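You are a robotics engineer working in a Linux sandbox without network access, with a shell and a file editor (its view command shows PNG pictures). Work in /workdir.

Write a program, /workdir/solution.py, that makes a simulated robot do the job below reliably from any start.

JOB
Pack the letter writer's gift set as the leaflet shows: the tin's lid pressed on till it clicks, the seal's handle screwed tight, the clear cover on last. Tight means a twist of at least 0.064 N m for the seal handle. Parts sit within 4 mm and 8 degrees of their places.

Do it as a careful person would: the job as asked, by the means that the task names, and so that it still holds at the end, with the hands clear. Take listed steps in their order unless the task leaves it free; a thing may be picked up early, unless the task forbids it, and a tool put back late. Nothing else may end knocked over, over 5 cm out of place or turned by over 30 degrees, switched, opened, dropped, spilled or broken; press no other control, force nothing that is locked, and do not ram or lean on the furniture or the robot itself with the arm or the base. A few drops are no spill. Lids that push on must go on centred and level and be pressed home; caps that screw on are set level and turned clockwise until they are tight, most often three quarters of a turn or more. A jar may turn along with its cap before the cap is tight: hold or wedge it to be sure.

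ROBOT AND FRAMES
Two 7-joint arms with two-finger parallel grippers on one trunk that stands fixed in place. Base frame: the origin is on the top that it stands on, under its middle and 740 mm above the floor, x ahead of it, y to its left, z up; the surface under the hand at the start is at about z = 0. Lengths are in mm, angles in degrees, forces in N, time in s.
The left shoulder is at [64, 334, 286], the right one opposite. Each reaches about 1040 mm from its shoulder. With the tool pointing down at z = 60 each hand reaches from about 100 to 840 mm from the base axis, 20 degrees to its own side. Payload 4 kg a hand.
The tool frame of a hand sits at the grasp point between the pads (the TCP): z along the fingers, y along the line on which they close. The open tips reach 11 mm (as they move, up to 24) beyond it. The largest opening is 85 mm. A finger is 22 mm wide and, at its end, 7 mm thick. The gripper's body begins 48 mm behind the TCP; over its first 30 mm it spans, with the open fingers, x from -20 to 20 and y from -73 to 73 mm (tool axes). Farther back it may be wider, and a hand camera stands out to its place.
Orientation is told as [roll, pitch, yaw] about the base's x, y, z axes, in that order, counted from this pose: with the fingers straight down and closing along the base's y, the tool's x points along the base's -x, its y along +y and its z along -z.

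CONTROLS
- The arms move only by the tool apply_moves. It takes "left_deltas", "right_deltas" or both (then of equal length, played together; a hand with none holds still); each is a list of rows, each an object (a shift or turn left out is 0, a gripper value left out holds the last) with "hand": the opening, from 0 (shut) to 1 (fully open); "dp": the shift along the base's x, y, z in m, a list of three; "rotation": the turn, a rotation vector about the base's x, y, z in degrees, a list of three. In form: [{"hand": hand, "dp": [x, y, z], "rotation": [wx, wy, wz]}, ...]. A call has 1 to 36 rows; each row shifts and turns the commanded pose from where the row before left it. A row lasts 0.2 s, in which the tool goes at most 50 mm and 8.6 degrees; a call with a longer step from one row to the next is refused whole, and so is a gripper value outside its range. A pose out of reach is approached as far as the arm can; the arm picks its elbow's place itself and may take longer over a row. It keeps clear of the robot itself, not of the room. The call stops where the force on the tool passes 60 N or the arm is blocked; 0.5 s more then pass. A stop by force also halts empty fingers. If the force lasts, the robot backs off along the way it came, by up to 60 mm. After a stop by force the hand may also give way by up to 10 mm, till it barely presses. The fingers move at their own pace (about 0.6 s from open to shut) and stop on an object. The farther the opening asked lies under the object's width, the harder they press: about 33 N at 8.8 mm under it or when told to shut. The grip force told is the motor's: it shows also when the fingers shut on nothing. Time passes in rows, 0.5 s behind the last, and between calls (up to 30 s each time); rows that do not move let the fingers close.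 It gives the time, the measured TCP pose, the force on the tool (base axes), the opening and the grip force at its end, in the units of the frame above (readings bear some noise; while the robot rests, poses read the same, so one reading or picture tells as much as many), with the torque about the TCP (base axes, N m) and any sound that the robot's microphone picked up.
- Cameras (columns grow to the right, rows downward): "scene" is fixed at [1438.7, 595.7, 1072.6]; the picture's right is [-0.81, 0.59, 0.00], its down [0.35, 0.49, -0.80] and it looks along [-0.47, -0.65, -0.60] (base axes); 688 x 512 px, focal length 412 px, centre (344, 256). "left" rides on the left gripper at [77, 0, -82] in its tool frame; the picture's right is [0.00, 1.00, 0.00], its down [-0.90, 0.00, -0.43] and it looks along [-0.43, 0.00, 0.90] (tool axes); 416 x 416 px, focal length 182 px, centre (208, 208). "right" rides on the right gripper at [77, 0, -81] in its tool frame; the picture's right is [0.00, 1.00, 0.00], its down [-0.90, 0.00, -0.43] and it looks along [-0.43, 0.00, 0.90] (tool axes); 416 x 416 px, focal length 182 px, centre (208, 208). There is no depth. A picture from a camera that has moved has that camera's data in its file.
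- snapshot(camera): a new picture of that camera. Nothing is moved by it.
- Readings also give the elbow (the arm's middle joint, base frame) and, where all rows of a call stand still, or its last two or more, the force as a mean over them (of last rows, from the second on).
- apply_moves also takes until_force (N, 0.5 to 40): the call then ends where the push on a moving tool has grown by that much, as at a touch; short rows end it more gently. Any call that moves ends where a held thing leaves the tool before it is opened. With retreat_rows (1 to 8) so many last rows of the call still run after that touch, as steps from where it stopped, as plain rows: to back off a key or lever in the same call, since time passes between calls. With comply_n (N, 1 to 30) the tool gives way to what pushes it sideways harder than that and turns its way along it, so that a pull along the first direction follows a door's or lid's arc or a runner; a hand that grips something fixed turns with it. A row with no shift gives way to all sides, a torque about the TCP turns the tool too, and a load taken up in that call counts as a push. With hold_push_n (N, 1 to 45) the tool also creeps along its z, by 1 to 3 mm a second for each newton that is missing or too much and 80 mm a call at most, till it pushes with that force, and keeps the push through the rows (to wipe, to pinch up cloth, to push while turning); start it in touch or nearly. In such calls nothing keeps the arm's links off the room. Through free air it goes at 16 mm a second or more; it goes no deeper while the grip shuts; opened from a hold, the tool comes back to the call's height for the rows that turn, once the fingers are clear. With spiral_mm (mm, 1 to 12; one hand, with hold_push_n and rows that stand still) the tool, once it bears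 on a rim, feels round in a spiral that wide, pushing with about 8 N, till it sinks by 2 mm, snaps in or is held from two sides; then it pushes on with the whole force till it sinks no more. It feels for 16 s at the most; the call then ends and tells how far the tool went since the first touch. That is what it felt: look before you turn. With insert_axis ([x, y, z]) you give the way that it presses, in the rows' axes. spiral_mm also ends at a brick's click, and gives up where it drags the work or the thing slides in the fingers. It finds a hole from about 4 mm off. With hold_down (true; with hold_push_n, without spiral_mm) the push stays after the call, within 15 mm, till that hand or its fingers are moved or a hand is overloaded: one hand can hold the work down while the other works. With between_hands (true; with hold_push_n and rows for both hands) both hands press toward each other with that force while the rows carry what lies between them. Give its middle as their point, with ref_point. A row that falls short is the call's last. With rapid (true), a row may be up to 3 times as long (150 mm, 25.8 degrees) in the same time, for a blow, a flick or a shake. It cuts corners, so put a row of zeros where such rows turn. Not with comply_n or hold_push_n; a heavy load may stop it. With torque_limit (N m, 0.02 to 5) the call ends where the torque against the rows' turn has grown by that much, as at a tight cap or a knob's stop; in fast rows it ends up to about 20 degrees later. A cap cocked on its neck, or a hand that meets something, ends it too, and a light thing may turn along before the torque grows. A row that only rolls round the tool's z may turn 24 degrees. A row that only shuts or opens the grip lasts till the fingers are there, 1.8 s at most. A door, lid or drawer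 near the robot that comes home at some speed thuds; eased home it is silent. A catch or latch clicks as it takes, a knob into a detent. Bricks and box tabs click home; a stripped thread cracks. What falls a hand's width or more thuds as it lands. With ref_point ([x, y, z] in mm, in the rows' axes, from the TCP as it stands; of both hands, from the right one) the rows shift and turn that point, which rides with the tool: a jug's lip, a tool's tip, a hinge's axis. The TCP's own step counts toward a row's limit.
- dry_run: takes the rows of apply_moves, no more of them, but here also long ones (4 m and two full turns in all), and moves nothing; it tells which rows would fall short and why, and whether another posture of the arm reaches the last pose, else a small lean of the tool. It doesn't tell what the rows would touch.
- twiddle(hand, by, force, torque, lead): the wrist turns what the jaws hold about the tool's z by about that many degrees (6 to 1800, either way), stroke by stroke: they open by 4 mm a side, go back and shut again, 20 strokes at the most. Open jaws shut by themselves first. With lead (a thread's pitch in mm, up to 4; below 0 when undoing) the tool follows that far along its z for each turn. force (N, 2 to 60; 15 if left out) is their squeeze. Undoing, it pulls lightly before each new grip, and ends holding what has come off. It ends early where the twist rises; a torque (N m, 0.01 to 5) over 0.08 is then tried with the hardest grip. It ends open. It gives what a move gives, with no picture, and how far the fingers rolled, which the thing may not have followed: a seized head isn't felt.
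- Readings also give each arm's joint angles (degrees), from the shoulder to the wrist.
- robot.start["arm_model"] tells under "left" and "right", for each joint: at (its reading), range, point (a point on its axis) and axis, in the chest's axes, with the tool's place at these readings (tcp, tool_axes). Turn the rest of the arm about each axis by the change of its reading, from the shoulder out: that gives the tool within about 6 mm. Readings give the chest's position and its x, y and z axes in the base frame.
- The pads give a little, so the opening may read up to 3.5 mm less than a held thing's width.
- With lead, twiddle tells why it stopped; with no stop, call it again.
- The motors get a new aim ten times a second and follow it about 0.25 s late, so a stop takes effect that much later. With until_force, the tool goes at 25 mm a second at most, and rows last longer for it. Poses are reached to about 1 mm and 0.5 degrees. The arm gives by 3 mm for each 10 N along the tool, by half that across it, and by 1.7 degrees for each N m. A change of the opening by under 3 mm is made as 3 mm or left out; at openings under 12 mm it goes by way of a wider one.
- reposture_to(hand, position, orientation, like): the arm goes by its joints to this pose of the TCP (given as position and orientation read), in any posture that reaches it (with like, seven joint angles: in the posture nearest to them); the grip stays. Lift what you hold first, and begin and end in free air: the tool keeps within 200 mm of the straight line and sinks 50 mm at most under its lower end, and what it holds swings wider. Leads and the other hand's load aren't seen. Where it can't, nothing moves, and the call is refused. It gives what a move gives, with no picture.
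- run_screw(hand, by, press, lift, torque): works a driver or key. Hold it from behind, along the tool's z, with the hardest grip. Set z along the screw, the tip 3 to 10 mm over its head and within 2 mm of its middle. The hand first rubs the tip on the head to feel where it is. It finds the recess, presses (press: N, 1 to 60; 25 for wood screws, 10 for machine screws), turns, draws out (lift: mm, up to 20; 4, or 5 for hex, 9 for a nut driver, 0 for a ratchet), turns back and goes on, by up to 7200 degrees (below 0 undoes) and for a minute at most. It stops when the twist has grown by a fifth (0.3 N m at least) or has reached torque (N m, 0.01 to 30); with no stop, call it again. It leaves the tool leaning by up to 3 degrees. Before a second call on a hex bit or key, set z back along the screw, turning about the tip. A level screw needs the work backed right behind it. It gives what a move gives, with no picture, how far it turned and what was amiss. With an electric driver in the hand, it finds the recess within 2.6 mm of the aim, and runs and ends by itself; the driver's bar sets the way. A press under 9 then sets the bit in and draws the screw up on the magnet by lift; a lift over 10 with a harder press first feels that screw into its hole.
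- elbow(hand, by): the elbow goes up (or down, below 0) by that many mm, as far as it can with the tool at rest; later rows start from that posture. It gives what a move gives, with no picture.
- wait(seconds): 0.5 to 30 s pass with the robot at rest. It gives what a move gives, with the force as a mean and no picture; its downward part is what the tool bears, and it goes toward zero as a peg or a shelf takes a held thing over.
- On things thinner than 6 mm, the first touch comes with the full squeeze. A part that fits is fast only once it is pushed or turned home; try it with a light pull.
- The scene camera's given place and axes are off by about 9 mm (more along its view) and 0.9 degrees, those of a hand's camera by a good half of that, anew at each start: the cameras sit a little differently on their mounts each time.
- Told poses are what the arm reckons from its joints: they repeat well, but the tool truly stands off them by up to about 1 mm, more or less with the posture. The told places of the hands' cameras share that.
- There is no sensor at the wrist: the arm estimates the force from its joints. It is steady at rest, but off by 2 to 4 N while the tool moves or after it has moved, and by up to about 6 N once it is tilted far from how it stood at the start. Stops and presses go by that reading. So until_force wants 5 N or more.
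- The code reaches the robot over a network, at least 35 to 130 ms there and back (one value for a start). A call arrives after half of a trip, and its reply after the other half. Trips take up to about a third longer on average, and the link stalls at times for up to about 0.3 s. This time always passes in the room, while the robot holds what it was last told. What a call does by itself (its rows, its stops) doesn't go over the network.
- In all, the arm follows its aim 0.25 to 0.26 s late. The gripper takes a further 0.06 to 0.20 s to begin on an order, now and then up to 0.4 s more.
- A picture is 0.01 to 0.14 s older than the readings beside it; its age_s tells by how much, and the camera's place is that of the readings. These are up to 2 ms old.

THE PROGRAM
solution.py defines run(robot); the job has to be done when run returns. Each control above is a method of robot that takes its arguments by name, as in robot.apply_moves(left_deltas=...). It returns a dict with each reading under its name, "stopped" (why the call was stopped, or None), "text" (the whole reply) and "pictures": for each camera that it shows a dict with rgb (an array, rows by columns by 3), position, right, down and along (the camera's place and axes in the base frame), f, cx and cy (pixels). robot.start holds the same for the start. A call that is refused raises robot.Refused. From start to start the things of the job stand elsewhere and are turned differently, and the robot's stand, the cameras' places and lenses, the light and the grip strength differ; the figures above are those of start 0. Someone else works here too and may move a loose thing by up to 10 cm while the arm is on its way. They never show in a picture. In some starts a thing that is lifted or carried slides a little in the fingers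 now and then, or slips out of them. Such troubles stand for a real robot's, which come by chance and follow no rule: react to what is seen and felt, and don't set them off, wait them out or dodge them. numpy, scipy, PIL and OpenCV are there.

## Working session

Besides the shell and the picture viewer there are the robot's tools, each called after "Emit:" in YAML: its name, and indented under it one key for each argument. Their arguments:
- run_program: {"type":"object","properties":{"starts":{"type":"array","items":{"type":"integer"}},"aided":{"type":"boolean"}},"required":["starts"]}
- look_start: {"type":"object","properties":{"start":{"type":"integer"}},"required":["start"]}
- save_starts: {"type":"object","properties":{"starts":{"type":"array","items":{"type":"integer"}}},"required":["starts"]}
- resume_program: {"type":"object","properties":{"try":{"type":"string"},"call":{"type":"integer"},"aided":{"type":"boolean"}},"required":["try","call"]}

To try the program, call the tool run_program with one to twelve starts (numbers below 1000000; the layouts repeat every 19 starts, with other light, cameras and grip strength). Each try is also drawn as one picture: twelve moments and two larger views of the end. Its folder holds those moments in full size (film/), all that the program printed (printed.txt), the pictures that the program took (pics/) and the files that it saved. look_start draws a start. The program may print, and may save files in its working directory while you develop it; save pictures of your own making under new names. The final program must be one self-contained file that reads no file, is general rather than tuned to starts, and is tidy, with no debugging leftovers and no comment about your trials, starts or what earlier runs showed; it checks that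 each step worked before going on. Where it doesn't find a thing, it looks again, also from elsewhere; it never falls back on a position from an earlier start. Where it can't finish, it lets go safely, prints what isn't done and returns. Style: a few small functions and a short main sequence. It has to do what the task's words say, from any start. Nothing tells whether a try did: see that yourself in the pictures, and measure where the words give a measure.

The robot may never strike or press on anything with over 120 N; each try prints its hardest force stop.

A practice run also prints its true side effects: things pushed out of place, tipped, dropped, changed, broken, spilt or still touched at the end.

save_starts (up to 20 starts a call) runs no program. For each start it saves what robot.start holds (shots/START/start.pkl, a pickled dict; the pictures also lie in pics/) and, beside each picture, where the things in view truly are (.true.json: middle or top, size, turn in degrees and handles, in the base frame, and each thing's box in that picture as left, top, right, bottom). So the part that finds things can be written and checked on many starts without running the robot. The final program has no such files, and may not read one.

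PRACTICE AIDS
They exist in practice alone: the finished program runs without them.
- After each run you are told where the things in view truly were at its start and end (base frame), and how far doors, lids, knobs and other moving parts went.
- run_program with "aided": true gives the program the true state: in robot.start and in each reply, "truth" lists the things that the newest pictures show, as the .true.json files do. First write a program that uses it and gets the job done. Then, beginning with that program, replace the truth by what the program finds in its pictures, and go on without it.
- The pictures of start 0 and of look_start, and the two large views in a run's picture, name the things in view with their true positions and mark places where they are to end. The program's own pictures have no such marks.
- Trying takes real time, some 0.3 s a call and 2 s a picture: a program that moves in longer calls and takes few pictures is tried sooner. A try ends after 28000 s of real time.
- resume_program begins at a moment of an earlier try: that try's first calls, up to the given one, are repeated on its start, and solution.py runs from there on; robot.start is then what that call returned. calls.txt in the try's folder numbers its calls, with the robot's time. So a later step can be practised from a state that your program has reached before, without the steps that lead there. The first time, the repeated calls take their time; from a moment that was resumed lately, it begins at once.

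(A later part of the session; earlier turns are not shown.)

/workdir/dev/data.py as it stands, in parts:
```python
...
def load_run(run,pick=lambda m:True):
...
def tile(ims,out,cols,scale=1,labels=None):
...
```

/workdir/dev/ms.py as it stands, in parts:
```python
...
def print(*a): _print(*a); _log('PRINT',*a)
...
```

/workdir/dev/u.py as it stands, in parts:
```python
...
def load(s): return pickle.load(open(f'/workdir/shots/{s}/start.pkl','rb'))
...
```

Emit:
run_program:
  starts: [6,14,18]
  aided: true

```text
start 6: the program crashed; ended at 716 s after 502 calls; force stops 0; side effects: gift set die is still touched; picture: runs/018_start6/film.png
truly, at the start (base frame, mm): small blue ink bottle middle [319.0, -19.0, 23.0], turned -106.0 degrees; small green ink bottle middle [85.0, 163.0, 23.0], turned -81.0 degrees; small black ink bottle middle [175.0, 44.0, 23.0], turned -96.0 degrees; small orange ink bottle middle [187.0, 135.0, 23.0], turned -51.0 degrees; red wax stick middle [423.0, 190.0, 8.0], turned -132.0 degrees; gold wax stick middle [323.0, 255.0, 8.0], turned 166.0 degrees; purple wax stick middle [386.0, 120.0, 8.0], turned 61.0 degrees; white wax stick middle [571.0, 46.0, 8.0], turned -160.0 degrees; teal tape roll middle [802.0, -242.0, 8.0], turned -154.0 degrees; pink tape roll middle [532.0, -45.0, 8.0], turned -165.0 degrees; yellow tape roll middle [744.0, -125.0, 8.0], turned 31.0 degrees; nib tin middle [466.0, 72.0, 11.0], turned 71.0 degrees; seal die middle [670.0, -172.0, 12.0], turned 106.0 degrees; clear cover middle [640.0, -329.0, 46.0], turned 135.0 degrees; tin lid middle [365.0, 57.0, 5.0], turned 169.0 degrees; seal handle middle [576.0, -90.0, 12.0], turned -112.0 degrees
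truly, at the end (base frame, mm): small blue ink bottle middle [469.0, -221.0, 35.0], turned -135.0 degrees; small green ink bottle middle [439.0, -193.0, 35.0], turned -135.0 degrees; small black ink bottle middle [409.0, -163.0, 35.0], turned -45.0 degrees; small orange ink bottle middle [380.0, -133.0, 35.0], turned -135.0 degrees; red wax stick middle [529.0, -175.0, 20.0], turned 135.0 degrees; gold wax stick middle [509.0, -155.0, 20.0], turned 136.0 degrees; purple wax stick middle [488.0, -134.0, 20.0], turned 135.0 degrees; white wax stick middle [466.0, -114.0, 20.0], turned 135.0 degrees; teal tape roll middle [802.0, -242.0, 8.0], turned -154.0 degrees; pink tape roll middle [566.0, 1.0, 8.0], turned -171.0 degrees; yellow tape roll middle [744.0, -125.0, 8.0], turned 31.0 degrees; nib tin middle [346.0, -99.0, 23.0], turned 60.0 degrees; seal die middle [435.0, 10.0, 85.0], turned 161.0 degrees; clear cover middle [640.0, -329.0, 46.0], turned 135.0 degrees; tin lid middle [365.0, 57.0, 5.0], turned 169.0 degrees; seal handle middle [576.0, -90.0, 12.0], turned -112.0 degrees
red wax stick: dropped on purpose
gold wax stick: dropped on purpose
blue ink bottle: dropped on purpose
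nib tin: it is not where it was
nib tin: dropped on purpose
seal die: dropped on purpose
seal die: the left hand did not get there (it fell short)
Traceback (most recent call last):
  File "solution.py", line 1529, in run
    try: _run(_R['r'])
         ~~~~^^^^^^^^^
  File "solution.py", line 1471, in run
    pack(bench, part)
    ~~~~^^^^^^^^^^^^^
  File "solution.py", line 1455, in pack
    free_hands(bench)
    ~~~~~~~~~~^^^^^^^
  File "solution.py", line 1425, in free_hands
    hand.feel(shifted(hand.aim, z=-hand.load.part.pose[2, 3] - 3))
                                   ~~~~~~~~~~~~~~~~~~~^^^^^^
TypeError: 'NoneType' object is not subscriptable

start 14: the program ran to its end; ended at 1183 s after 786 calls; force stops 0; side effects: none; picture: runs/018_start14/film.png
truly, at the start (base frame, mm): small blue ink bottle middle [544.0, 226.0, 23.0], turned 85.0 degrees; small green ink bottle middle [608.0, 345.0, 23.0], turned -54.0 degrees; small black ink bottle middle [596.0, 124.0, 23.0], turned 152.0 degrees; small orange ink bottle middle [430.0, 235.0, 23.0], turned -98.0 degrees; red wax stick middle [446.0, 322.0, 8.0], turned -77.0 degrees; gold wax stick middle [295.0, 271.0, 8.0], turned 160.0 degrees; purple wax stick middle [578.0, -68.0, 8.0], turned 111.0 degrees; white wax stick middle [628.0, 235.0, 8.0], turned 3.0 degrees; teal tape roll middle [638.0, -255.0, 8.0], turned -95.0 degrees; pink tape roll middle [494.0, -172.0, 8.0], turned 146.0 degrees; yellow tape roll middle [620.0, -132.0, 8.0], turned 49.0 degrees; nib tin middle [373.0, 491.0, 11.0], turned -54.0 degrees; seal die middle [535.0, 46.0, 12.0], turned -22.0 degrees; clear cover middle [361.0, -335.0, 46.0], turned 13.0 degrees; tin lid middle [522.0, 348.0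, 5.0], turned 92.0 degrees; seal handle middle [398.0, -186.0, 12.0], turned 36.0 degrees
truly, at the end (base frame, mm): small blue ink bottle middle [376.0, -87.0, 35.0], turned 90.0 degrees; small green ink bottle middle [375.0, -47.0, 35.0], turned 90.0 degrees; small black ink bottle middle [375.0, -5.0, 35.0], turned 90.0 degrees; small orange ink bottle middle [376.0, 37.0, 35.0], turned -180.0 degrees; red wax stick middle [451.0, -99.0, 20.0], turned -90.0 degrees; gold wax stick middle [451.0, -70.0, 20.0], turned 90.0 degrees; purple wax stick middle [451.0, -41.0, 20.0], turned 90.0 degrees; white wax stick middle [450.0, -11.0, 20.0], turned 90.0 degrees; pink tape roll middle [455.0, 84.0, 43.0], turned 136.0 degrees; yellow tape roll middle [456.0, 84.0, 58.0], turned 56.0 degrees; seal die middle [450.0, 28.0, 24.0], turned -92.0 degrees; clear cover middle [421.0, 0.0, 54.0], turned 90.0 degrees; tin lid middle [376.0, 85.0, 33.0], turned 31.0 degrees; seal handle middle [450.0, 28.0, 49.0], turned -153.0 degrees; purple sample pad middle [200.0, 579.0, 18.0], turned -90.0 degrees; yellow sample pad middle [200.0, 665.0, 18.0], turned -90.0 degrees
white wax stick: dropped on purpose
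blue ink bottle: dropped on purpose
green ink bottle: it slipped out of the fingers
nib tin: dropped on purpose
seal die: dropped on purpose
seal die: the fingers missed it
seal die: no hand can take it where it lies
seal die: the fingers missed it
seal die: the fingers missed it
seal die: no hand can take it where it lies
seal die: the fingers missed it
seal die: it is not where it was
seal handle: dropped on purpose
The gift set is packed.

start 18: the program ran to its end; ended at 946 s after 737 calls; force stops 0; side effects: none; picture: runs/018_start18/film.png
truly, at the start (base frame, mm): small blue ink bottle middle [547.0, 233.0, 23.0], turned 99.0 degrees; small green ink bottle middle [275.0, 341.0, 23.0], turned 127.0 degrees; small black ink bottle middle [530.0, 398.0, 23.0], turned 91.0 degrees; small orange ink bottle middle [600.0, 215.0, 23.0], turned 167.0 degrees; red wax stick middle [349.0, 205.0, 8.0], turned -20.0 degrees; gold wax stick middle [460.0, 478.0, 8.0], turned -77.0 degrees; purple wax stick middle [403.0, 356.0, 8.0], turned -112.0 degrees; white wax stick middle [577.0, 320.0, 8.0], turned 156.0 degrees; teal tape roll middle [579.0, -242.0, 8.0], turned -172.0 degrees; pink tape roll middle [553.0, -6.0, 8.0], turned -104.0 degrees; yellow tape roll middle [633.0, -370.0, 8.0], turned -53.0 degrees; nib tin middle [485.0, 311.0, 11.0], turned 80.0 degrees; seal die middle [542.0, 173.0, 12.0], turned -130.0 degrees; clear cover middle [427.0, -281.0, 46.0], turned 91.0 degrees; tin lid middle [602.0, 60.0, 5.0], turned -103.0 degrees; seal handle middle [618.0, 133.0, 12.0], turned -50.0 degrees
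truly, at the end (base frame, mm): small blue ink bottle middle [374.0, -89.0, 35.0], turned 90.0 degrees; small green ink bottle middle [375.0, -46.0, 35.0], turned 180.0 degrees; small black ink bottle middle [374.0, -4.0, 35.0], turned -1.0 degrees; small orange ink bottle middle [374.0, 37.0, 35.0], turned 89.0 degrees; red wax stick middle [448.0, -100.0, 20.0], turned 90.0 degrees; gold wax stick middle [449.0, -70.0, 20.0], turned -90.0 degrees; purple wax stick middle [450.0, -42.0, 20.0], turned -91.0 degrees; white wax stick middle [449.0, -13.0, 20.0], turned 90.0 degrees; teal tape roll middle [456.0, 83.0, 28.0], turned -168.0 degrees; pink tape roll middle [455.0, 82.0, 43.0], turned -103.0 degrees; yellow tape roll middle [457.0, 83.0, 58.0], turned -55.0 degrees; nib tin middle [375.0, 85.0, 23.0], turned -2.0 degrees; seal die middle [599.0, -93.0, 12.0], turned 0.0 degrees; clear cover middle [427.0, -281.0, 46.0], turned 91.0 degrees; tin lid middle [375.0, 85.0, 33.0], turned -127.0 degrees; seal handle middle [618.0, 133.0, 12.0], turned -50.0 degrees
red wax stick: it is no longer there
gold wax stick: dropped on purpose
black ink bottle: dropped on purpose
orange ink bottle: dropped on purpose
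nib tin: dropped on purpose
seal die: dropped on purpose
seal die: something is in the fingers' way
seal die: something is in the fingers' way
seal die: the left hand did not get there (stopped in row 12 (left hand): the arm was blocked (forearm on something outside); the commanded pose is now the measured one)
seal die: something is in the fingers' way
seal die: the left hand did not get there (stopped in row 12 (left hand): the arm was blocked (forearm on something outside); the commanded pose is now the measured one)
tin lid: dropped on purpose
pink tape roll: dropped on purpose
seal die: something is in the fingers' way
seal die: the left hand did not get there (it fell short)
seal die: the left hand did not get there (it fell short)
seal die: something is in the fingers' way
seal die: the left hand did not get there (stopped in row 12 (left hand): the arm was blocked (forearm on something outside); the commanded pose is now the measured one)
seal die: something is in the fingers' way
seal die: the left hand did not get there (stopped in row 12 (left hand): the arm was blocked (forearm on something outside); the commanded pose is now the measured one)
Not packed: seal die, seal handle, clear cover
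```

```bash
cd /workdir/dev; cat brief.sh ev.sh; for r in 018_start6 018_start14 018_start18; do echo == $r; grep -E "^(SEARCH ;|PRINT|PLAN)" ../runs/$r/log.txt | grep -E "die|PRINT" | cut -c1-220; done
```

```text
grep -v -E '^(#|   dry)' $1/log.txt | cut -c1-200 | awk '/^PLAN/{printf "\n%s",$0;next} /^(PRINT|CAL|SEARCH|Trace)/{printf "\n%s",$0;next} {sub(/^ +/,""); printf " ; %s",$0}' | sed 's/np.float64//g; s/  */ /g; s/\[ /[/g; s/, /,/g'
# usage: ev.sh run part : the story of one part
sh brief.sh ../runs/$1 | sed 's/tray True \[[^]]*\] [-0-9.]* //g; s/ load None ;//g; s/like [-0-9.]* shown [0-9.]* ; still/still/g; s/direct //' | grep -E "^(PLAN|PRINT|PRINT DROP|SEARCH ;) $2" | sed "s/$2//g" | awk '/^PLAN/&&/; close/{sub(/^.*; close/,"  close")} {print}' | cut -c1-${3:-330}
== 018_start6
PRINT DROP red wax stick [ 38. -60.  44.]
PRINT red wax stick: dropped on purpose
PRINT DROP gold wax stick [ 42. -57.  48.]
PRINT gold wax stick: dropped on purpose
PRINT DROP blue ink bottle [-67.  75.  39.]
PRINT blue ink bottle: dropped on purpose
PRINT nib tin: it is not where it was
PRINT DROP nib tin [-28. 100.  79.]
PRINT nib tin: dropped on purpose
PLAN seal die right w 24 24 direct True [-163.   -0.    0.] [ 670.1 -172.1   30.7]
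PLAN seal die right w 24 24 direct True [-165.   -0.    0.] [ 669.3 -172.    30.7]
PRINT DROP seal die [65.  4. 48.]
PRINT seal die: dropped on purpose
SEARCH ; seal die ROUND 3 [460.0, -82.0, 60.0] ([-7.9, -3.4, -3.3, 0.0], 71) ('true', [101.0, -5.0, 15.0], 71, 'fit tilt', 107) False
PLAN seal die NONE
PLAN seal die left w 24 24 direct False [25. 40.  0.] [521.6 -54.1  31.5]
PRINT seal die: the left hand did not get there (it fell short)
== 018_start14
PRINT DROP white wax stick [74. 27. 47.]
PRINT white wax stick: dropped on purpose
PRINT DROP blue ink bottle [-64.  82.  40.]
PRINT blue ink bottle: dropped on purpose
PRINT green ink bottle: it slipped out of the fingers
PRINT DROP nib tin [-45.  86.  79.]
PRINT nib tin: dropped on purpose
PLAN seal die left w 24 24 direct True [158.  -0.   0.] [534.8  45.1  30.7]
PLAN seal die left w 24 24 direct True [159.  -0.   0.] [534.5  45.5  30.7]
PRINT DROP seal die [86. 38. 39.]
PRINT seal die: dropped on purpose
SEARCH ; seal die ROUND 3 [496.0, 36.0, 51.0] ([0.8, 0.3, 0.5, 3.4], 17) ('true', [96.0, 40.0, 16.0], 17, 'fit tilt', 20) False
PLAN seal die right w 24 26 direct False [135. -30.   0.] [525.8  29.1  41. ]
PRINT seal die: the fingers missed it
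SEARCH ; seal die ROUND 3 [516.0, 39.0, 16.0] ([-4.0, 2.3, -5.6, 2.7], 17) ('true', [97.0, 42.0, 16.0], 17, 'fit tilt', 141) True
PLAN seal die NONE
PRINT seal die: no hand can take it where it lies
SEARCH ; seal die ROUND 3 [512.0, 44.0, 10.0] ([0.3, -0.2, 0.1, 2.0], 17) ('true', [97.0, 43.0, 16.0], 17, 'fit tilt', 19) False
PLAN seal die right w 24 25 direct False [144. -15.   0.] [522.3  37.4  43.9]
PRINT seal die: the fingers missed it
SEARCH ; seal die ROUND 3 [516.0, 42.0, 16.0] ([-0.1, -0.2, 1.5, 0.0], 23) ('true', [98.0, 40.0, 15.0], 23, 'fit tilt', 21) False
PLAN seal die right w 24 24 direct False [-38.  30.   0.] [528.1  31.   41. ]
PRINT seal die: the fingers missed it
SEARCH ; seal die ROUND 3 [517.0, 40.0, 16.0] ([1.1, -1.2, -4.6, 0.0], 23) ('true', [98.0, 41.0, 15.0], 23, 'fit tilt', 141) True
PLAN seal die NONE
PRINT seal die: no hand can take it where it lies
SEARCH ; seal die ROUND 3 [518.0, 39.0, 10.0] ([0.4, -0.6, 0.4, 0.0], 23) ('true', [98.0, 40.0, 15.0], 23, 'fit tilt', 26) False
PLAN seal die left w 24 25 direct False [144. -15.   0.] [523.3  35.2  43.2]
PRINT seal die: the fingers missed it
PLAN seal die right w 24 24 direct False [-45.  60.   0.] [539.2  18.9  26.6]
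PRINT seal die: it is not where it was
SEARCH ; seal die ROUND 3 [524.0, 34.0, 12.0] ([-0.3, 0.5, 0.0, -0.3], 0) ('true', [97.0, 43.0, 12.0], 0, 'fit tilt', 0) True
PLAN seal die left w 24 24 direct True [147. -30.  -0.] [528.8  34.6  36.5]
PLAN seal die left w 24 24 direct True [148. -30.   0.] [528.5  34.8  36.5]
PRINT DROP seal handle [45. 13. 55.]
PRINT seal handle: dropped on purpose
PRINT The gift set is packed.
== 018_start18
PRINT red wax stick: it is no longer there
PRINT DROP gold wax stick [  5. 130.  81.]
PRINT gold wax stick: dropped on purpose
PRINT DROP black ink bottle [-31.  36.  62.]
PRINT black ink bottle: dropped on purpose
PRINT DROP orange ink bottle [-18. 104.  43.]
PRINT orange ink bottle: dropped on purpose
PRINT DROP nib tin [-32. 100.  79.]
PRINT nib tin: dropped on purpose
PLAN seal die left w 24 24 direct True [139.  -0.   0.] [541.4 171.   30.7]
PLAN seal die left w 24 24 direct True [139.  -0.   0.] [542.2 171.3  30.7]
PRINT DROP seal die [71. 29. 39.]
PRINT seal die: dropped on purpose
SEARCH ; seal die ROUND 3 [469.0, 25.0, 51.0] ([-1.0, -1.5, -0.0, 0.0], 90) ('true', [138.0, 46.0, 12.0], 90, 'fit tilt', 90) True
SEARCH ; seal die ROUND 3 [556.0, 41.0, 12.0] ([-1.2, -1.5, -0.0, 0.0], 90) ('true', [138.0, 46.0, 12.0], 90, 'fit tilt', 90) True
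PLAN seal die left w 24 24 direct False [-167.   -0.    0.] [559.7  42.4  29.2]
PLAN seal die left w 24 24 direct False [-168.   -0.    0.] [561.2  41.8  25.7]
PRINT seal die: something is in the fingers' way
PLAN seal die right w 24 24 direct False [-168.   -0.    0.] [561.2  41.8  25.7]
PLAN seal die right w 24 24 direct False [-167.   -0.    0.] [560.5  43.1  25.7]
PLAN seal die right w 24 24 direct False [-180.   60.    0.] [583.4 -93.2  23.1]
PLAN seal die right w 24 24 direct False [-180.   60.    0.] [583.9 -93.5  23.1]
PRINT seal die: something is in the fingers' way
PLAN seal die left w 24 24 direct False [-180.   60.    0.] [583.9 -93.5  23.1]
PLAN seal die left w 24 24 direct False [-179.   60.    0.] [584.  -95.2  23.1]
PRINT seal die: the left hand did not get there (stopped in row 12 (left hand): the arm was blocked (forearm on something outside); the commanded pose is now the measured one)
PLAN seal die right w 24 24 direct False [-179.   60.    0.] [584.  -95.2  23.1]
PLAN seal die right w 24 24 direct False [-180.   60.    0.] [583.8 -93.6  23.1]
PRINT seal die: something is in the fingers' way
PLAN seal die left w 24 24 direct False [-180.   60.    0.] [583.8 -93.6  23.1]
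PLAN seal die left w 24 24 direct False [-180.   60.    0.] [584.2 -95.3  23.1]
PRINT seal die: the left hand did not get there (stopped in row 12 (left hand): the arm was blocked (forearm on something outside); the commanded pose is now the measured one)
PRINT DROP tin lid [83. 33. 51.]
PRINT tin lid: dropped on purpose
PRINT DROP pink tape roll [55. 90. 80.]
PRINT pink tape roll: dropped on purpose
PLAN seal die right w 24 24 direct False [-180.   60.    0.] [583.4 -94.1  23.1]
PLAN seal die right w 24 24 direct False [-179.   60.    0.] [583.8 -93.9  23.1]
PRINT seal die: something is in the fingers' way
PLAN seal die left w 24 24 direct False [-179.   60.    0.] [583.8 -93.9  23.1]
PLAN seal die left w 24 24 direct False [-180.   60.    0.] [583.9 -94.9  23.1]
PRINT seal die: the left hand did not get there (it fell short)
PRINT seal die: the left hand did not get there (it fell short)
PLAN seal die right w 24 24 direct False [-180.   60.    0.] [583.9 -94.9  23.1]
PLAN seal die right w 24 24 direct False [-179.   60.    0.] [583.9 -93.7  23.1]
PRINT seal die: something is in the fingers' way
PLAN seal die left w 24 24 direct False [-179.   60.    0.] [583.9 -93.7  23.1]
PLAN seal die left w 24 24 direct False [-180.   60.    0.] [584.2 -95.1  23.1]
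PRINT seal die: the left hand did not get there (stopped in row 12 (left hand): the arm was blocked (forearm on something outside); the commanded pose is now the measured one)
PLAN seal die right w 24 24 direct False [-180.   60.    0.] [584.2 -95.1  23.1]
PLAN seal die right w 24 24 direct False [-179.   60.    0.] [583.8 -93.4  23.1]
PRINT seal die: something is in the fingers' way
PLAN seal die left w 24 24 direct False [-179.   60.    0.] [583.8 -93.4  23.1]
PLAN seal die left w 24 24 direct False [-180.   60.    0.] [584.  -95.2  23.1]
PRINT seal die: the left hand did not get there (stopped in row 12 (left hand): the arm was blocked (forearm on something outside); the commanded pose is now the measured one)
PRINT Not packed: seal die, seal handle, clear cover
```

```bash
cd /workdir/dev; cat rec.py | head -80; grep -n "seal die" ../runs/018_start18/log.txt | head -20; awk '/PRINT DROP seal die/{f=1} f{print; n++} n>110{exit}' ../runs/018_start18/log.txt | cut -c1-260
```

```text
import pickle, time, numpy as np
def log(*a):
    with open('log.txt','a') as f: print(*a,file=f)
class Rec:
    """Development wrapper: logs calls and keeps the truth beside each picture."""
    def __init__(s,r): s.r=r; s.start=r.start; s.Refused=r.Refused; s.truth={}; s.meta=[]; s.tag=''; s.n=0; s.last=r.start; s.upd(r.start); s.t0=time.time()
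    def upd(s,rep):
        for t in rep.get('truth') or []: s.truth[t['name'].replace('small ','')]=t
    def __getattr__(s,name):
        f=getattr(s.r,name)
        def g(**kw):
            t=time.time()
            try: rep=f(**kw)
            except s.Refused as e: log('REFUSED',name,e); raise
            s.upd(rep)
            if name!='dry_run': s.n+=1
            if name=='snapshot':
                c=kw['camera']; s.meta.append(dict(tag=s.tag,side=c,n=s.n,truth=dict(s.truth),rep={k:v for k,v in s.last.items() if k not in('pictures','truth','text')},pic={k:v for k,v in rep['pictures'][c].items() if k!='rgb'}))
                pickle.dump(s.meta,open('meta.pkl','wb')); log(f'#{s.n} snap {len(s.meta)-1} {c} {s.tag}')
            elif name=='dry_run': log('   dry',list(kw)[0][:5],rep['text'][:260].replace('\n',' | '),f'{time.time()-t:.1f}')
            else:
                s.last=rep
                side=kw.get('hand') or ('left' if 'left_deltas' in kw else 'right'); rows=kw.get(side+'_deltas',[])
                extra=[l for l in rep['text'].split('\n') if not l.startswith(('left','right','chest','clock'))]
                log(f"#{s.n} [{rep['clock']:.0f}|{time.time()-s.t0:.0f}] {name[:5]} {side} n={len(rows)} { {k:v for k,v in kw.items() if 'deltas' not in k and k!='hand'} or ''} p={rep[side+'_position']} o={rep[side+'_orientation']} F={rep[side+'_wrist_force']} op={rep[side+'_opening']} g={rep[side+'_gripper_force']} q={[round(q) for q in rep[side+'_joint angles']]} {' | '.join(extra)}")
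            return rep
        return g
59:     seal die ([-0.2, -1.5, -0.0, 1.2], 0) 
623:PLAN seal die left w 24 24 direct True [139.  -0.   0.] [541.4 171.   30.7]
628:PLAN seal die left w 24 24 direct True [139.  -0.   0.] [542.2 171.3  30.7]
640:PRINT DROP seal die [71. 29. 39.]
643:PRINT seal die: dropped on purpose
658:SEARCH ; seal die ROUND 3 [469.0, 25.0, 51.0] ([-1.0, -1.5, -0.0, 0.0], 90) ('true', [138.0, 46.0, 12.0], 90, 'fit tilt', 90) True
670:SEARCH ; seal die ROUND 3 [556.0, 41.0, 12.0] ([-1.2, -1.5, -0.0, 0.0], 90) ('true', [138.0, 46.0, 12.0], 90, 'fit tilt', 90) True
672:PLAN seal die left w 24 24 direct False [-167.   -0.    0.] [559.7  42.4  29.2]
677:PLAN seal die left w 24 24 direct False [-168.   -0.    0.] [561.2  41.8  25.7]
686:PRINT seal die: something is in the fingers' way
692:PLAN seal die right w 24 24 direct False [-168.   -0.    0.] [561.2  41.8  25.7]
697:PLAN seal die right w 24 24 direct False [-167.   -0.    0.] [560.5  43.1  25.7]
715:PLAN seal die right w 24 24 direct False [-180.   60.    0.] [583.4 -93.2  23.1]
720:PLAN seal die right w 24 24 direct False [-180.   60.    0.] [583.9 -93.5  23.1]
729:PRINT seal die: something is in the fingers' way
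736:PLAN seal die left w 24 24 direct False [-180.   60.    0.] [583.9 -93.5  23.1]
741:PLAN seal die left w 24 24 direct False [-179.   60.    0.] [584.  -95.2  23.1]
745:PRINT seal die: the left hand did not get there (stopped in row 12 (left hand): the arm was blocked (forearm on something outside); the commanded pose is now the measured one)
749:PLAN seal die right w 24 24 direct False [-179.   60.    0.] [584.  -95.2  23.1]
754:PLAN seal die right w 24 24 direct False [-180.   60.    0.] [583.8 -93.6  23.1]
PRINT DROP seal die [71. 29. 39.]
#283 [530|739] apply left n=15  p=[469.3, 25.5, 69.9] o=[-0.3, 0.5, 93.5] F=[0.3, 0.6, 1.0] op=29.3 g=0.1 q=[55, 45, 31, 93, -28, 50, 73] 
#284 [531|740] apply left n=1  p=[469.8, 25.4, 69.6] o=[-0.2, 0.4, 93.6] F=[0.5, 0.0, 0.4] op=29.3 g=0.0 q=[55, 45, 31, 93, -28, 50, 73] 
PRINT seal die: dropped on purpose
#285 [532|741] apply left n=1  p=[469.7, 25.5, 69.5] o=[-0.2, 0.4, 93.6] F=[0.5, 0.0, 0.4] op=35.1 g=0.0 q=[55, 45, 31, 93, -28, 50, 73] 
#286 [533|743] apply left n=1  p=[469.5, 24.7, 92.8] o=[-0.2, 0.5, 93.6] F=[0.4, 0.8, -1.0] op=35.1 g=0.0 q=[55, 43, 31, 92, -27, 53, 72] 
   dry left_ every row is in reach 0.3
#287 [535|745] apply left n=6  p=[461.5, 15.3, 119.3] o=[-0.2, -0.2, 48.4] F=[-0.4, 0.0, 1.5] op=85.1 g=0.0 q=[51, 39, 21, 90, -16, 54, 107] 
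#288 snap 90 left round
   dry left_ every row is in reach 0.3
#289 [538|749] apply left n=12  p=[480.4, 16.6, 118.7] o=[0.3, -0.1, 143.2] F=[0.0, 0.7, 1.1] op=85.1 g=0.1 q=[62, 46, 45, 87, -35, 62, 28] 
#290 snap 91 left round
   dry left_ every row is in reach 0.4
#291 [541|754] apply left n=14  p=[435.8, 466.9, 340.5] o=[0.4, -0.3, -160.1] F=[0.1, 0.0, 0.7] op=85.1 g=0.0 q=[30, 22, 73, 88, -21, 86, 24] 
   dry right every row is in reach 0.2
#292 [546|759] apply right n=16  p=[471.7, 37.4, 118.7] o=[-0.1, -0.1, -101.5] F=[-1.6, 0.8, 0.2] op=84.7 g=0.1 q=[49, 43, 13, 80, -10, 59, 45] 
#293 snap 92 right round
   tray True [418.9, -2.7] -0.2 load None
SEARCH ; seal die ROUND 3 [469.0, 25.0, 51.0] ([-1.0, -1.5, -0.0, 0.0], 90) ('true', [138.0, 46.0, 12.0], 90, 'fit tilt', 90) True
   dry right every row is in reach 4.2
#294 [555|773] apply right n=16  p=[436.0, -465.7, 339.7] o=[0.2, 0.2, 160.1] F=[-1.3, -0.6, 0.7] op=84.7 g=0.0 q=[16, 14, 47, 88, -10, 82, 12] 
   dry left_ every row is in reach 0.2
#295 [559|779] apply left n=19  p=[548.5, 30.1, 117.9] o=[0.1, -0.2, 54.7] F=[-0.5, 0.1, 0.8] op=85.1 g=0.1 q=[44, 46, 23, 75, -18, 63, 107] 
#296 snap 93 left round
   dry left_ every row is in reach 0.2
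#297 [562|784] apply left n=12  p=[567.8, 35.7, 118.0] o=[-0.2, 0.0, 149.9] F=[0.3, 0.1, 0.0] op=85.1 g=0.1 q=[52, 53, 46, 72, -37, 70, 24] 
#298 snap 94 left round
   dry left_ every row is in reach 0.2
#299 [565|788] apply left n=12  p=[561.6, 53.5, 119.0] o=[0.2, 0.0, -115.0] F=[-0.5, -0.5, 1.9] op=85.1 g=0.0 q=[58, 58, 65, 76, -52, 77, -59] 
#300 snap 95 left round
SEARCH ; seal die ROUND 3 [556.0, 41.0, 12.0] ([-1.2, -1.5, -0.0, 0.0], 90) ('true', [138.0, 46.0, 12.0], 90, 'fit tilt', 90) True
   dry left_ every row is in reach 4.2
PLAN seal die left w 24 24 direct False [-167.   -0.    0.] [559.7  42.4  29.2]
   dry left_ every row is in reach 0.2
#301 [572|800] apply left n=9  p=[480.5, 24.6, 87.7] o=[0.1, -0.1, -167.1] F=[0.4, 0.2, 2.0] op=85.1 g=0.1 q=[66, 52, 55, 90, -46, 64, -12] 
#302 snap 96 left close
   dry left_ every row is in reach 1.9
PLAN seal die left w 24 24 direct False [-168.   -0.    0.] [561.2  41.8  25.7]
   close ([0.3, -2.0, -0.0, 0.0], 90)
   dry left_ every row is in reach 0.2
#303 [576|806] apply left n=6  p=[561.2, 42.3, 56.2] o=[0.0, 0.1, -167.7] F=[1.1, 0.8, 0.9] op=33.6 g=0.0 q=[55, 59, 52, 77, -48, 66, -10] 
#304 snap 97 left sighted
   like 0.96 shown 1.0
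   still True ([0.3, -2.0, -0.0, 0.0], 90)
#305 [578|809] apply left n=6 {'until_force': 7.0} p=[562.0, 41.6, 32.0] o=[0.1, 0.1, -167.8] F=[0.8, -0.4, 0.9] op=34.0 g=0.0 q=[54, 61, 50, 78, -49, 64, -10] stopped in row 6 (left hand): the force on the tool changed by as much as was asked; the commanded p
   felt [ 0.8 -0.2  6.3]
PRINT seal die: something is in the fingers' way
#306 [579|810] apply left n=1  p=[561.0, 41.8, 32.1] o=[0.1, 0.1, -167.7] F=[1.0, 0.3, 0.7] op=39.5 g=0.1 q=[54, 61, 50, 78, -49, 63, -9] 
#307 [580|811] apply left n=2  p=[560.6, 41.7, 92.0] o=[0.1, 0.2, -167.8] F=[0.7, -0.6, -0.8] op=39.5 g=0.1 q=[55, 56, 52, 76, -44, 69, -12] 
   dry left_ every row is in reach 1.2
#308 [584|817] apply left n=15  p=[435.3, 467.1, 340.6] o=[-0.1, -0.1, -160.0] F=[0.8, -0.5, -0.2] op=39.5 g=0.2 q=[30, 21, 71, 88, -19, 85, 22] 
   dry right every row is in reach 0.2
PLAN seal die right w 24 24 direct False [-168.   -0.    0.] [561.2  41.8  25.7]
   dry right every row is in reach 0.2
#309 [589|822] apply right n=17  p=[481.6, 25.2, 86.3] o=[0.1, 0.0, -167.9] F=[-3.0, 1.6, 1.1] op=84.7 g=0.0 q=[54, 47, 26, 82, -22, 56, -11] 
#310 snap 98 right close
   dry right every row is in reach 2.1
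PLAN seal die right w 24 24 direct False [-167.   -0.    0.] [560.5  43.1  25.7]
   close ([-0.4, -0.8, -0.0, 0.0], 90)
   dry right every row is in reach 0.1
#311 [592|828] apply right n=6  p=[560.2, 42.8, 56.4] o=[0.1, 0.1, -167.4] F=[-2.6, 0.1, 0.2] op=33.6 g=0.1 q=[48, 58, 25, 64, -24, 63, -10] 
#312 snap 99 right sighted
   like 0.97 shown 1.0
   still True ([-0.4, -0.8, -0.0, 0.0], 90)
#313 [594|830] apply right n=6 {'until_force': 7.0} p=[560.8, 43.3, 25.8] o=[0.1, 0.1, -167.4] F=[-0.8, 0.9, 0.8] op=33.6 g=0.0 q=[48, 60, 24, 65, -24, 60, -10] 
   felt [0.3 0.2 0.1]
#314 [595|832] apply right n=1  p=[560.8, 43.3, 25.8] o=[0.0, 0.1, -167.4] F=[-0.8, 0.9, 0.9] op=23.9 g=32.0 q=[48, 60, 24, 65, -24, 60, -10] 
   hold [ 7.6  0.  13.8]
   dry right every row is in reach 0.2
#315 [598|837] apply right n=11  p=[603.0, -93.3, 45.1] o=[0.1, 0.1, -179.8] F=[-0.7, 0.7, -0.9] op=23.9 g=31.3 q=[37, 55, 27, 73, -26, 58, -6] 
#316 [600|839] apply right n=5 {'until_force': 7.0} p=[603.7, -92.4, 25.9] o=[0.0, 0.1, -179.8] F=[-2.4, -0.1, 1.5] op=23.9 g=32.1 q=[36, 57, 26, 74, -26, 56, -6] stopped in row 5 (right hand): the force on the tool changed by as much as was asked; the command
   felt [0.7 0.8 4.1]
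#317 [601|841] apply right n=1  p=[603.3, -93.3, 25.8] o=[0.0, 0.1, -179.8] F=[-1.7, -0.1, 0.9] op=30.0 g=0.0 q=[36, 57, 26, 74, -26, 56, -6] 
#318 [602|843] apply right n=2  p=[602.6, -92.9, 92.8] o=[0.0, 0.1, -179.8] F=[-1.6, -0.2, 1.1] op=30.0 g=0.1 q=[37, 51, 27, 71, -24, 63, -8] 
   dry right every row is in reach 1.0
PLAN seal die right w 24 24 direct False [-180.   60.    0.] [583.4 -93.2  23.1]
   dry right every row is in reach 0.2
#319 [604|846] apply right n=4  p=[521.8, -93.9, 86.7] o=[-0.1, 0.0, 179.7] F=[-1.8, 1.1, 0.7] op=30.0 g=0.0 q=[43, 43, 27, 90, -23, 52, -9] 
#320 snap 100 right close
   dry right every row is in reach 1.3
PLAN seal die right w 24 24 direct False [-180.   60.    0.] [583.9 -93.5  23.1]
   close ([0.2, -0.3, 0.0, 0.0], 90)
   dry right every row is in reach 0.2
#321 [609|853] apply right n=12  p=[583.8, -93.8, 54.2] o=[0.1, 60.1, -179.5] F=[-1.6, 0.6, -1.1] op=34.0 g=0.1 q=[68, 62, 36, 126, -27, -42, -33] 
#322 snap 101 right sighted
   like 0.92 shown 1.0
   still True ([0.2, -0.3, 0.0, 0.0], 90)
#323 [611|858] apply right n=6 {'until_force': 7.0} p=[584.7, -93.4, 29.3] o=[0.1, 59.9, -179.5] F=[-0.9, 0.1, 0.6] op=34.0 g=0.1 q=[68, 66, 34, 124, -28, -44, -34] stopped in row 6 (right hand): the force on the tool changed by as much as was asked; the comma
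   felt [0.8 0.1 6.2]
PRINT seal die: something is in the fingers' way
#324 [612|862] apply right n=1  p=[583.7, -93.7, 29.7] o=[0.0, 59.8, -179.6] F=[-0.7, -0.2, 0.3] op=40.1 g=0.0 q=[68, 65, 34, 124, -28, -44, -34] 
#325 [614|863] apply right n=2  p=[582.3, -94.5, 90.2] o=[0.1, 59.9, -179.4] F=[-1.6, 1.5, 0.3] op=40.1 g=0.0 q=[69, 56, 38, 127, -26, -38, -30] 
#326 [614|864] apply right n=1  p=[582.5, -94.3, 89.9] o=[0.1, 60.0, -179.5] F=[-1.6, 1.5, 0.3] op=40.1 g=0.0 q=[69, 56, 38, 127, -26, -38, -30] 
   dry right every row is in reach 0.8
#327 [619|870] apply right n=15  p=[436.1, -467.2, 340.6] o=[-0.2, 0.1, 159.9] F=[-1.1, 1.2, 0.3] op=40.1 g=0.1 q=[19, 15, 52, 88, -12, 83, 14] 
   dry left_ every row is in reach 0.3
PLAN seal die left w 24 24 direct False [-180.   60.    0.] [583.9 -93.5  23.1]
   dry left_ every row is in reach 0.3
#328 [624|874] apply left n=20  p=[522.1, -94.2, 86.2] o=[-0.2, -0.1, -179.4] F=[0.2, -0.3, 1.0] op=39.5 g=0.0 q=[63, 61, 51, 62, -45, 75, -19] 
#329 snap 102 left close
   dry left_ every row is in reach 1.1
PLAN seal die left w 24 24 direct False [-179.   60.    0.] [584.  -95.2  23.1]
   close ([0.3, -2.1, 0.0, 0.0], 90)
   dry left_ every row is in reach 0.1
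#330 [629|881] apply left n=12  p=[586.4, -101.1, 99.7] o=[4.7, 60.2, -174.9] F=[0.0, -3.0, -0.4] op=33.6 g=0.3 q=[95, 76, 67, 97, -51, 7, -30] the left forearm leant on something, up to 64 N | hardest press of base, trunk or arm so far: 63 N | stops so far: 1
PRINT seal die: the left hand did not get there (stopped in row 12 (left hand): the arm was blocked (forearm on something outside); the commanded pose is now the measured one)
   dry left_ every row is in reach 1.0
#331 [634|890] apply left n=20  p=[435.4, 467.4, 339.8] o=[-0.1, 0.1, -160.2] F=[0.4, 0.6, 0.6] op=33.6 g=0.0 q=[30, 21, 71, 88, -20, 85, 22] hardest press of base, trunk or arm so far: 63 N | stops so far: 1
   dry right every row is in reach 0.2
PLAN seal die right w 24 24 direct False [-179.   60.    0.] [584.  -95.2  23.1]
   dry right every row is in reach 0.2
```

```bash
cd /workdir/runs/018_start18; ls; ls pics | sed -n '190,215p'; python3 - <<'E'
import pickle,glob
from PIL import Image
m=pickle.load(open('meta.pkl','rb'))
fs=sorted(f for f in glob.glob('pics/*.png'))
print(len(m),len(fs),fs[:5])
for i in (96,97,99,101): print(i,m[i]['truth']['seal die'])
E
cat /workdir/dev/t34.py
```

```text
calls.txt
film
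film.png
log.txt
meta.pkl
pics
printed.txt
solution.py
471_left.png
476_right.json
476_right.png
482_left.json
482_left.png
485_left.json
485_left.png
488_left.json
488_left.png
492_left.json
492_left.png
496_left.json
496_left.png
506_right.json
506_right.png
510_right.json
510_right.png
521_right.json
521_right.png
525_right.json
525_right.png
536_left.json
536_left.png
545_right.json
545_right.png
550_right.json
145 148 ['pics/000_left.png', 'pics/000_right.png', 'pics/000_scene.png', 'pics/006_left.png', 'pics/010_left.png']
96 {'name': 'seal die', 'centre': [557.0, 43.0, 12.0], 'size': [24.0, 24.0, 24.0], 'yaw': 13.0, 'tilt': 90, 'foot_top_z': [0.0, 24.0]}
97 {'name': 'seal die', 'centre': [557.0, 43.0, 12.0], 'size': [24.0, 24.0, 24.0], 'yaw': 13.0, 'tilt': 90, 'foot_top_z': [0.0, 24.0]}
99 {'name': 'seal die', 'centre': [557.0, 43.0, 12.0], 'size': [24.0, 24.0, 24.0], 'yaw': 13.0, 'tilt': 90, 'foot_top_z': [0.0, 24.0]}
101 {'name': 'seal die', 'centre': [599.0, -93.0, 12.0], 'size': [24.0, 24.0, 24.0], 'yaw': 0.0, 'tilt': 90, 'foot_top_z': [0.0, 24.0]}
from data import *
import sys,re
# usage: run "log pattern" n_before : tiles of the n pictures before each matching log line
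ims=[];lab=[]
for run,pat,name,n in zip(*[iter(sys.argv[1:])]*4):
    L=open(glob.glob(f'/workdir/runs/{run}')[0]+'/log.txt').read().split('\n'); snaps=[]; want=[]
    for l in L:
        m=re.match(r'#\d+ snap (\d+)',l)
        if m: snaps.append(int(m[1]))
        if re.search(pat,l): want+=snaps[-int(n):]; break
    i=iter(range(10**6)); V={v.k:v for v in load_run(run,lambda m:next(i) in want)}
    for k in want:
        v=V[k]; t=v.meta['truth'][name]; c=v.project(np.array(t['centre'],float)); ims.append(cv2.resize(cv2.getRectSubPix(v.rgb,(130,130),tuple(map(float,c))),(260,260),interpolation=cv2.INTER_CUBIC)); lab.append(f"{run[-2:]} {k} {name[:9]} {t['tilt']}")
tile(ims,'a.png',6,1,lab)
```

```bash
cd /workdir/dev; sed -n 1,60p data.py; python3 - <<'E'
from data import *
i=iter(range(10**6)); want=(96,97,99,100,101)
V={v.k:v for v in load_run('018_start18',lambda m:next(i) in want)}
tile([V[k].rgb for k in want],'a.png',3,1,[str(k) for k in want])
E
```

```text
import glob,pickle,types
from lib import *
from PIL import Image
import u
class H: pass
def mkhand(side,rep,mount):
    h=H(); r,p,y=rep[side+'_orientation']; h.pose=frame(*rep[side+'_position'],y,p,r)@DOWN; h.opening=rep[side+'_opening']; h.mount=np.array(mount,float); h.side=side; h.shoulder=np.array([60,330 if side=="left" else -330,286.]); return h
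def cals(run):
    out={}
    for l in open(f'{run}/log.txt'):
        if l.startswith('CAL'):
            w=l.replace('[',' ').replace(']',' ').split(); n=[float(x) for x in w[2:]]
            out[w[1]]=(np.array(n[:6]),frame(n[6],n[7],0,n[8]))
    return out
def load_run(run,pick=lambda m:True):
    run=sorted(glob.glob(f"/workdir/runs/{run}*"))[0]
    f=sorted((x for x in glob.glob(run+'/pics/*.png') if '/000_' not in x),key=lambda x:int(x.split('/')[-1].split('_')[0])); meta=pickle.load(open(run+'/meta.pkl','rb')); c=cals(run); V=[]
    for k,(x,m) in enumerate(zip(f,meta)):
        if not pick(m): continue
        v=View(dict(m['pic'],rgb=np.array(Image.open(x).convert('RGB'))),mkhand(m['side'],m['rep'],c[m['side']][0])); v.meta=m; v.file=x; v.k=k; v.tray=c[m['side']][1]; V.append(v)
    for side in c:
        W=[View(dict(m['pic'],rgb=np.array(Image.open(x).convert('RGB'))),mkhand(side,m['rep'],c[side][0])) for x,m in zip(f,meta) if m['tag']=='cal' and m['side']==side]
        learn_colours(W,c[side][1])
        for v in V:
            if v.hand.side==side: v.hand.table_colour,v.hand.tray_colour=W[0].hand.table_colour,W[0].hand.tray_colour
    return V
def start_views(s):
    st=u.load(s); return [View(st['pictures'][k],mkhand(k,st,np.zeros(6))) for k in ('left','right')]
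def tpose(t,part):
    c=np.array(t['centre']); h=t['size'][2]; yaw=t['yaw']+(90 if part.shape in (STICK,COVER) else 0)
    if t['tilt']<20: return frame(c[0],c[1],t['foot_top_z'][0],yaw)
    return frame(*c,yaw,-t['tilt'])@frame(z=-h/2)
def tile(ims,out,cols,scale=1,labels=None):
    ims=[cv2.resize(np.clip(i,0,255).astype(np.uint8),None,fx=scale,fy=scale,interpolation=cv2.INTER_CUBIC if scale>1 else cv2.INTER_AREA) for i in ims]
    h=max(i.shape[0] for i in ims); w=max(i.shape[1] for i in ims); S=np.zeros((-(-len(ims)//cols)*h,cols*w,3),np.uint8)
    for k,i in enumerate(ims):
        if i.ndim==2: i=np.dstack([i]*3)
        i=np.ascontiguousarray(i)
        if labels: cv2.putText(i,str(labels[k]),(2,12),0,0.42,(255,255,0),1)
        S[k//cols*h:k//cols*h+i.shape[0],k%cols*w:k%cols*w+i.shape[1]]=i
    Image.fromarray(S).save('/workdir/pics/'+out)
def mkbench(V):
    b=Bench([mkhand(s,u.load(0),np.zeros(6)) for s in ('left','right')]); b.tray=V[-1].tray; b.leaflet=find_leaflet([v for v in V if v.meta['tag']=='cal'],b.tray); return b
def err(part,t):
    T=tpose(t,part); d=part.middle()-np.array(t['centre']); sh=part.shape
    if t['tilt']>20 or tilt(part.pose)>20: a=np.degrees(np.arccos(np.clip(T[:3,2]@part.pose[:3,2],-1,1)))
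    elif sh.turns: a=wrap((heading(part.pose[:,0])-heading(T[:,0]))*sh.turns)/sh.turns
    else: a=0
    return np.r_[d,a]
```

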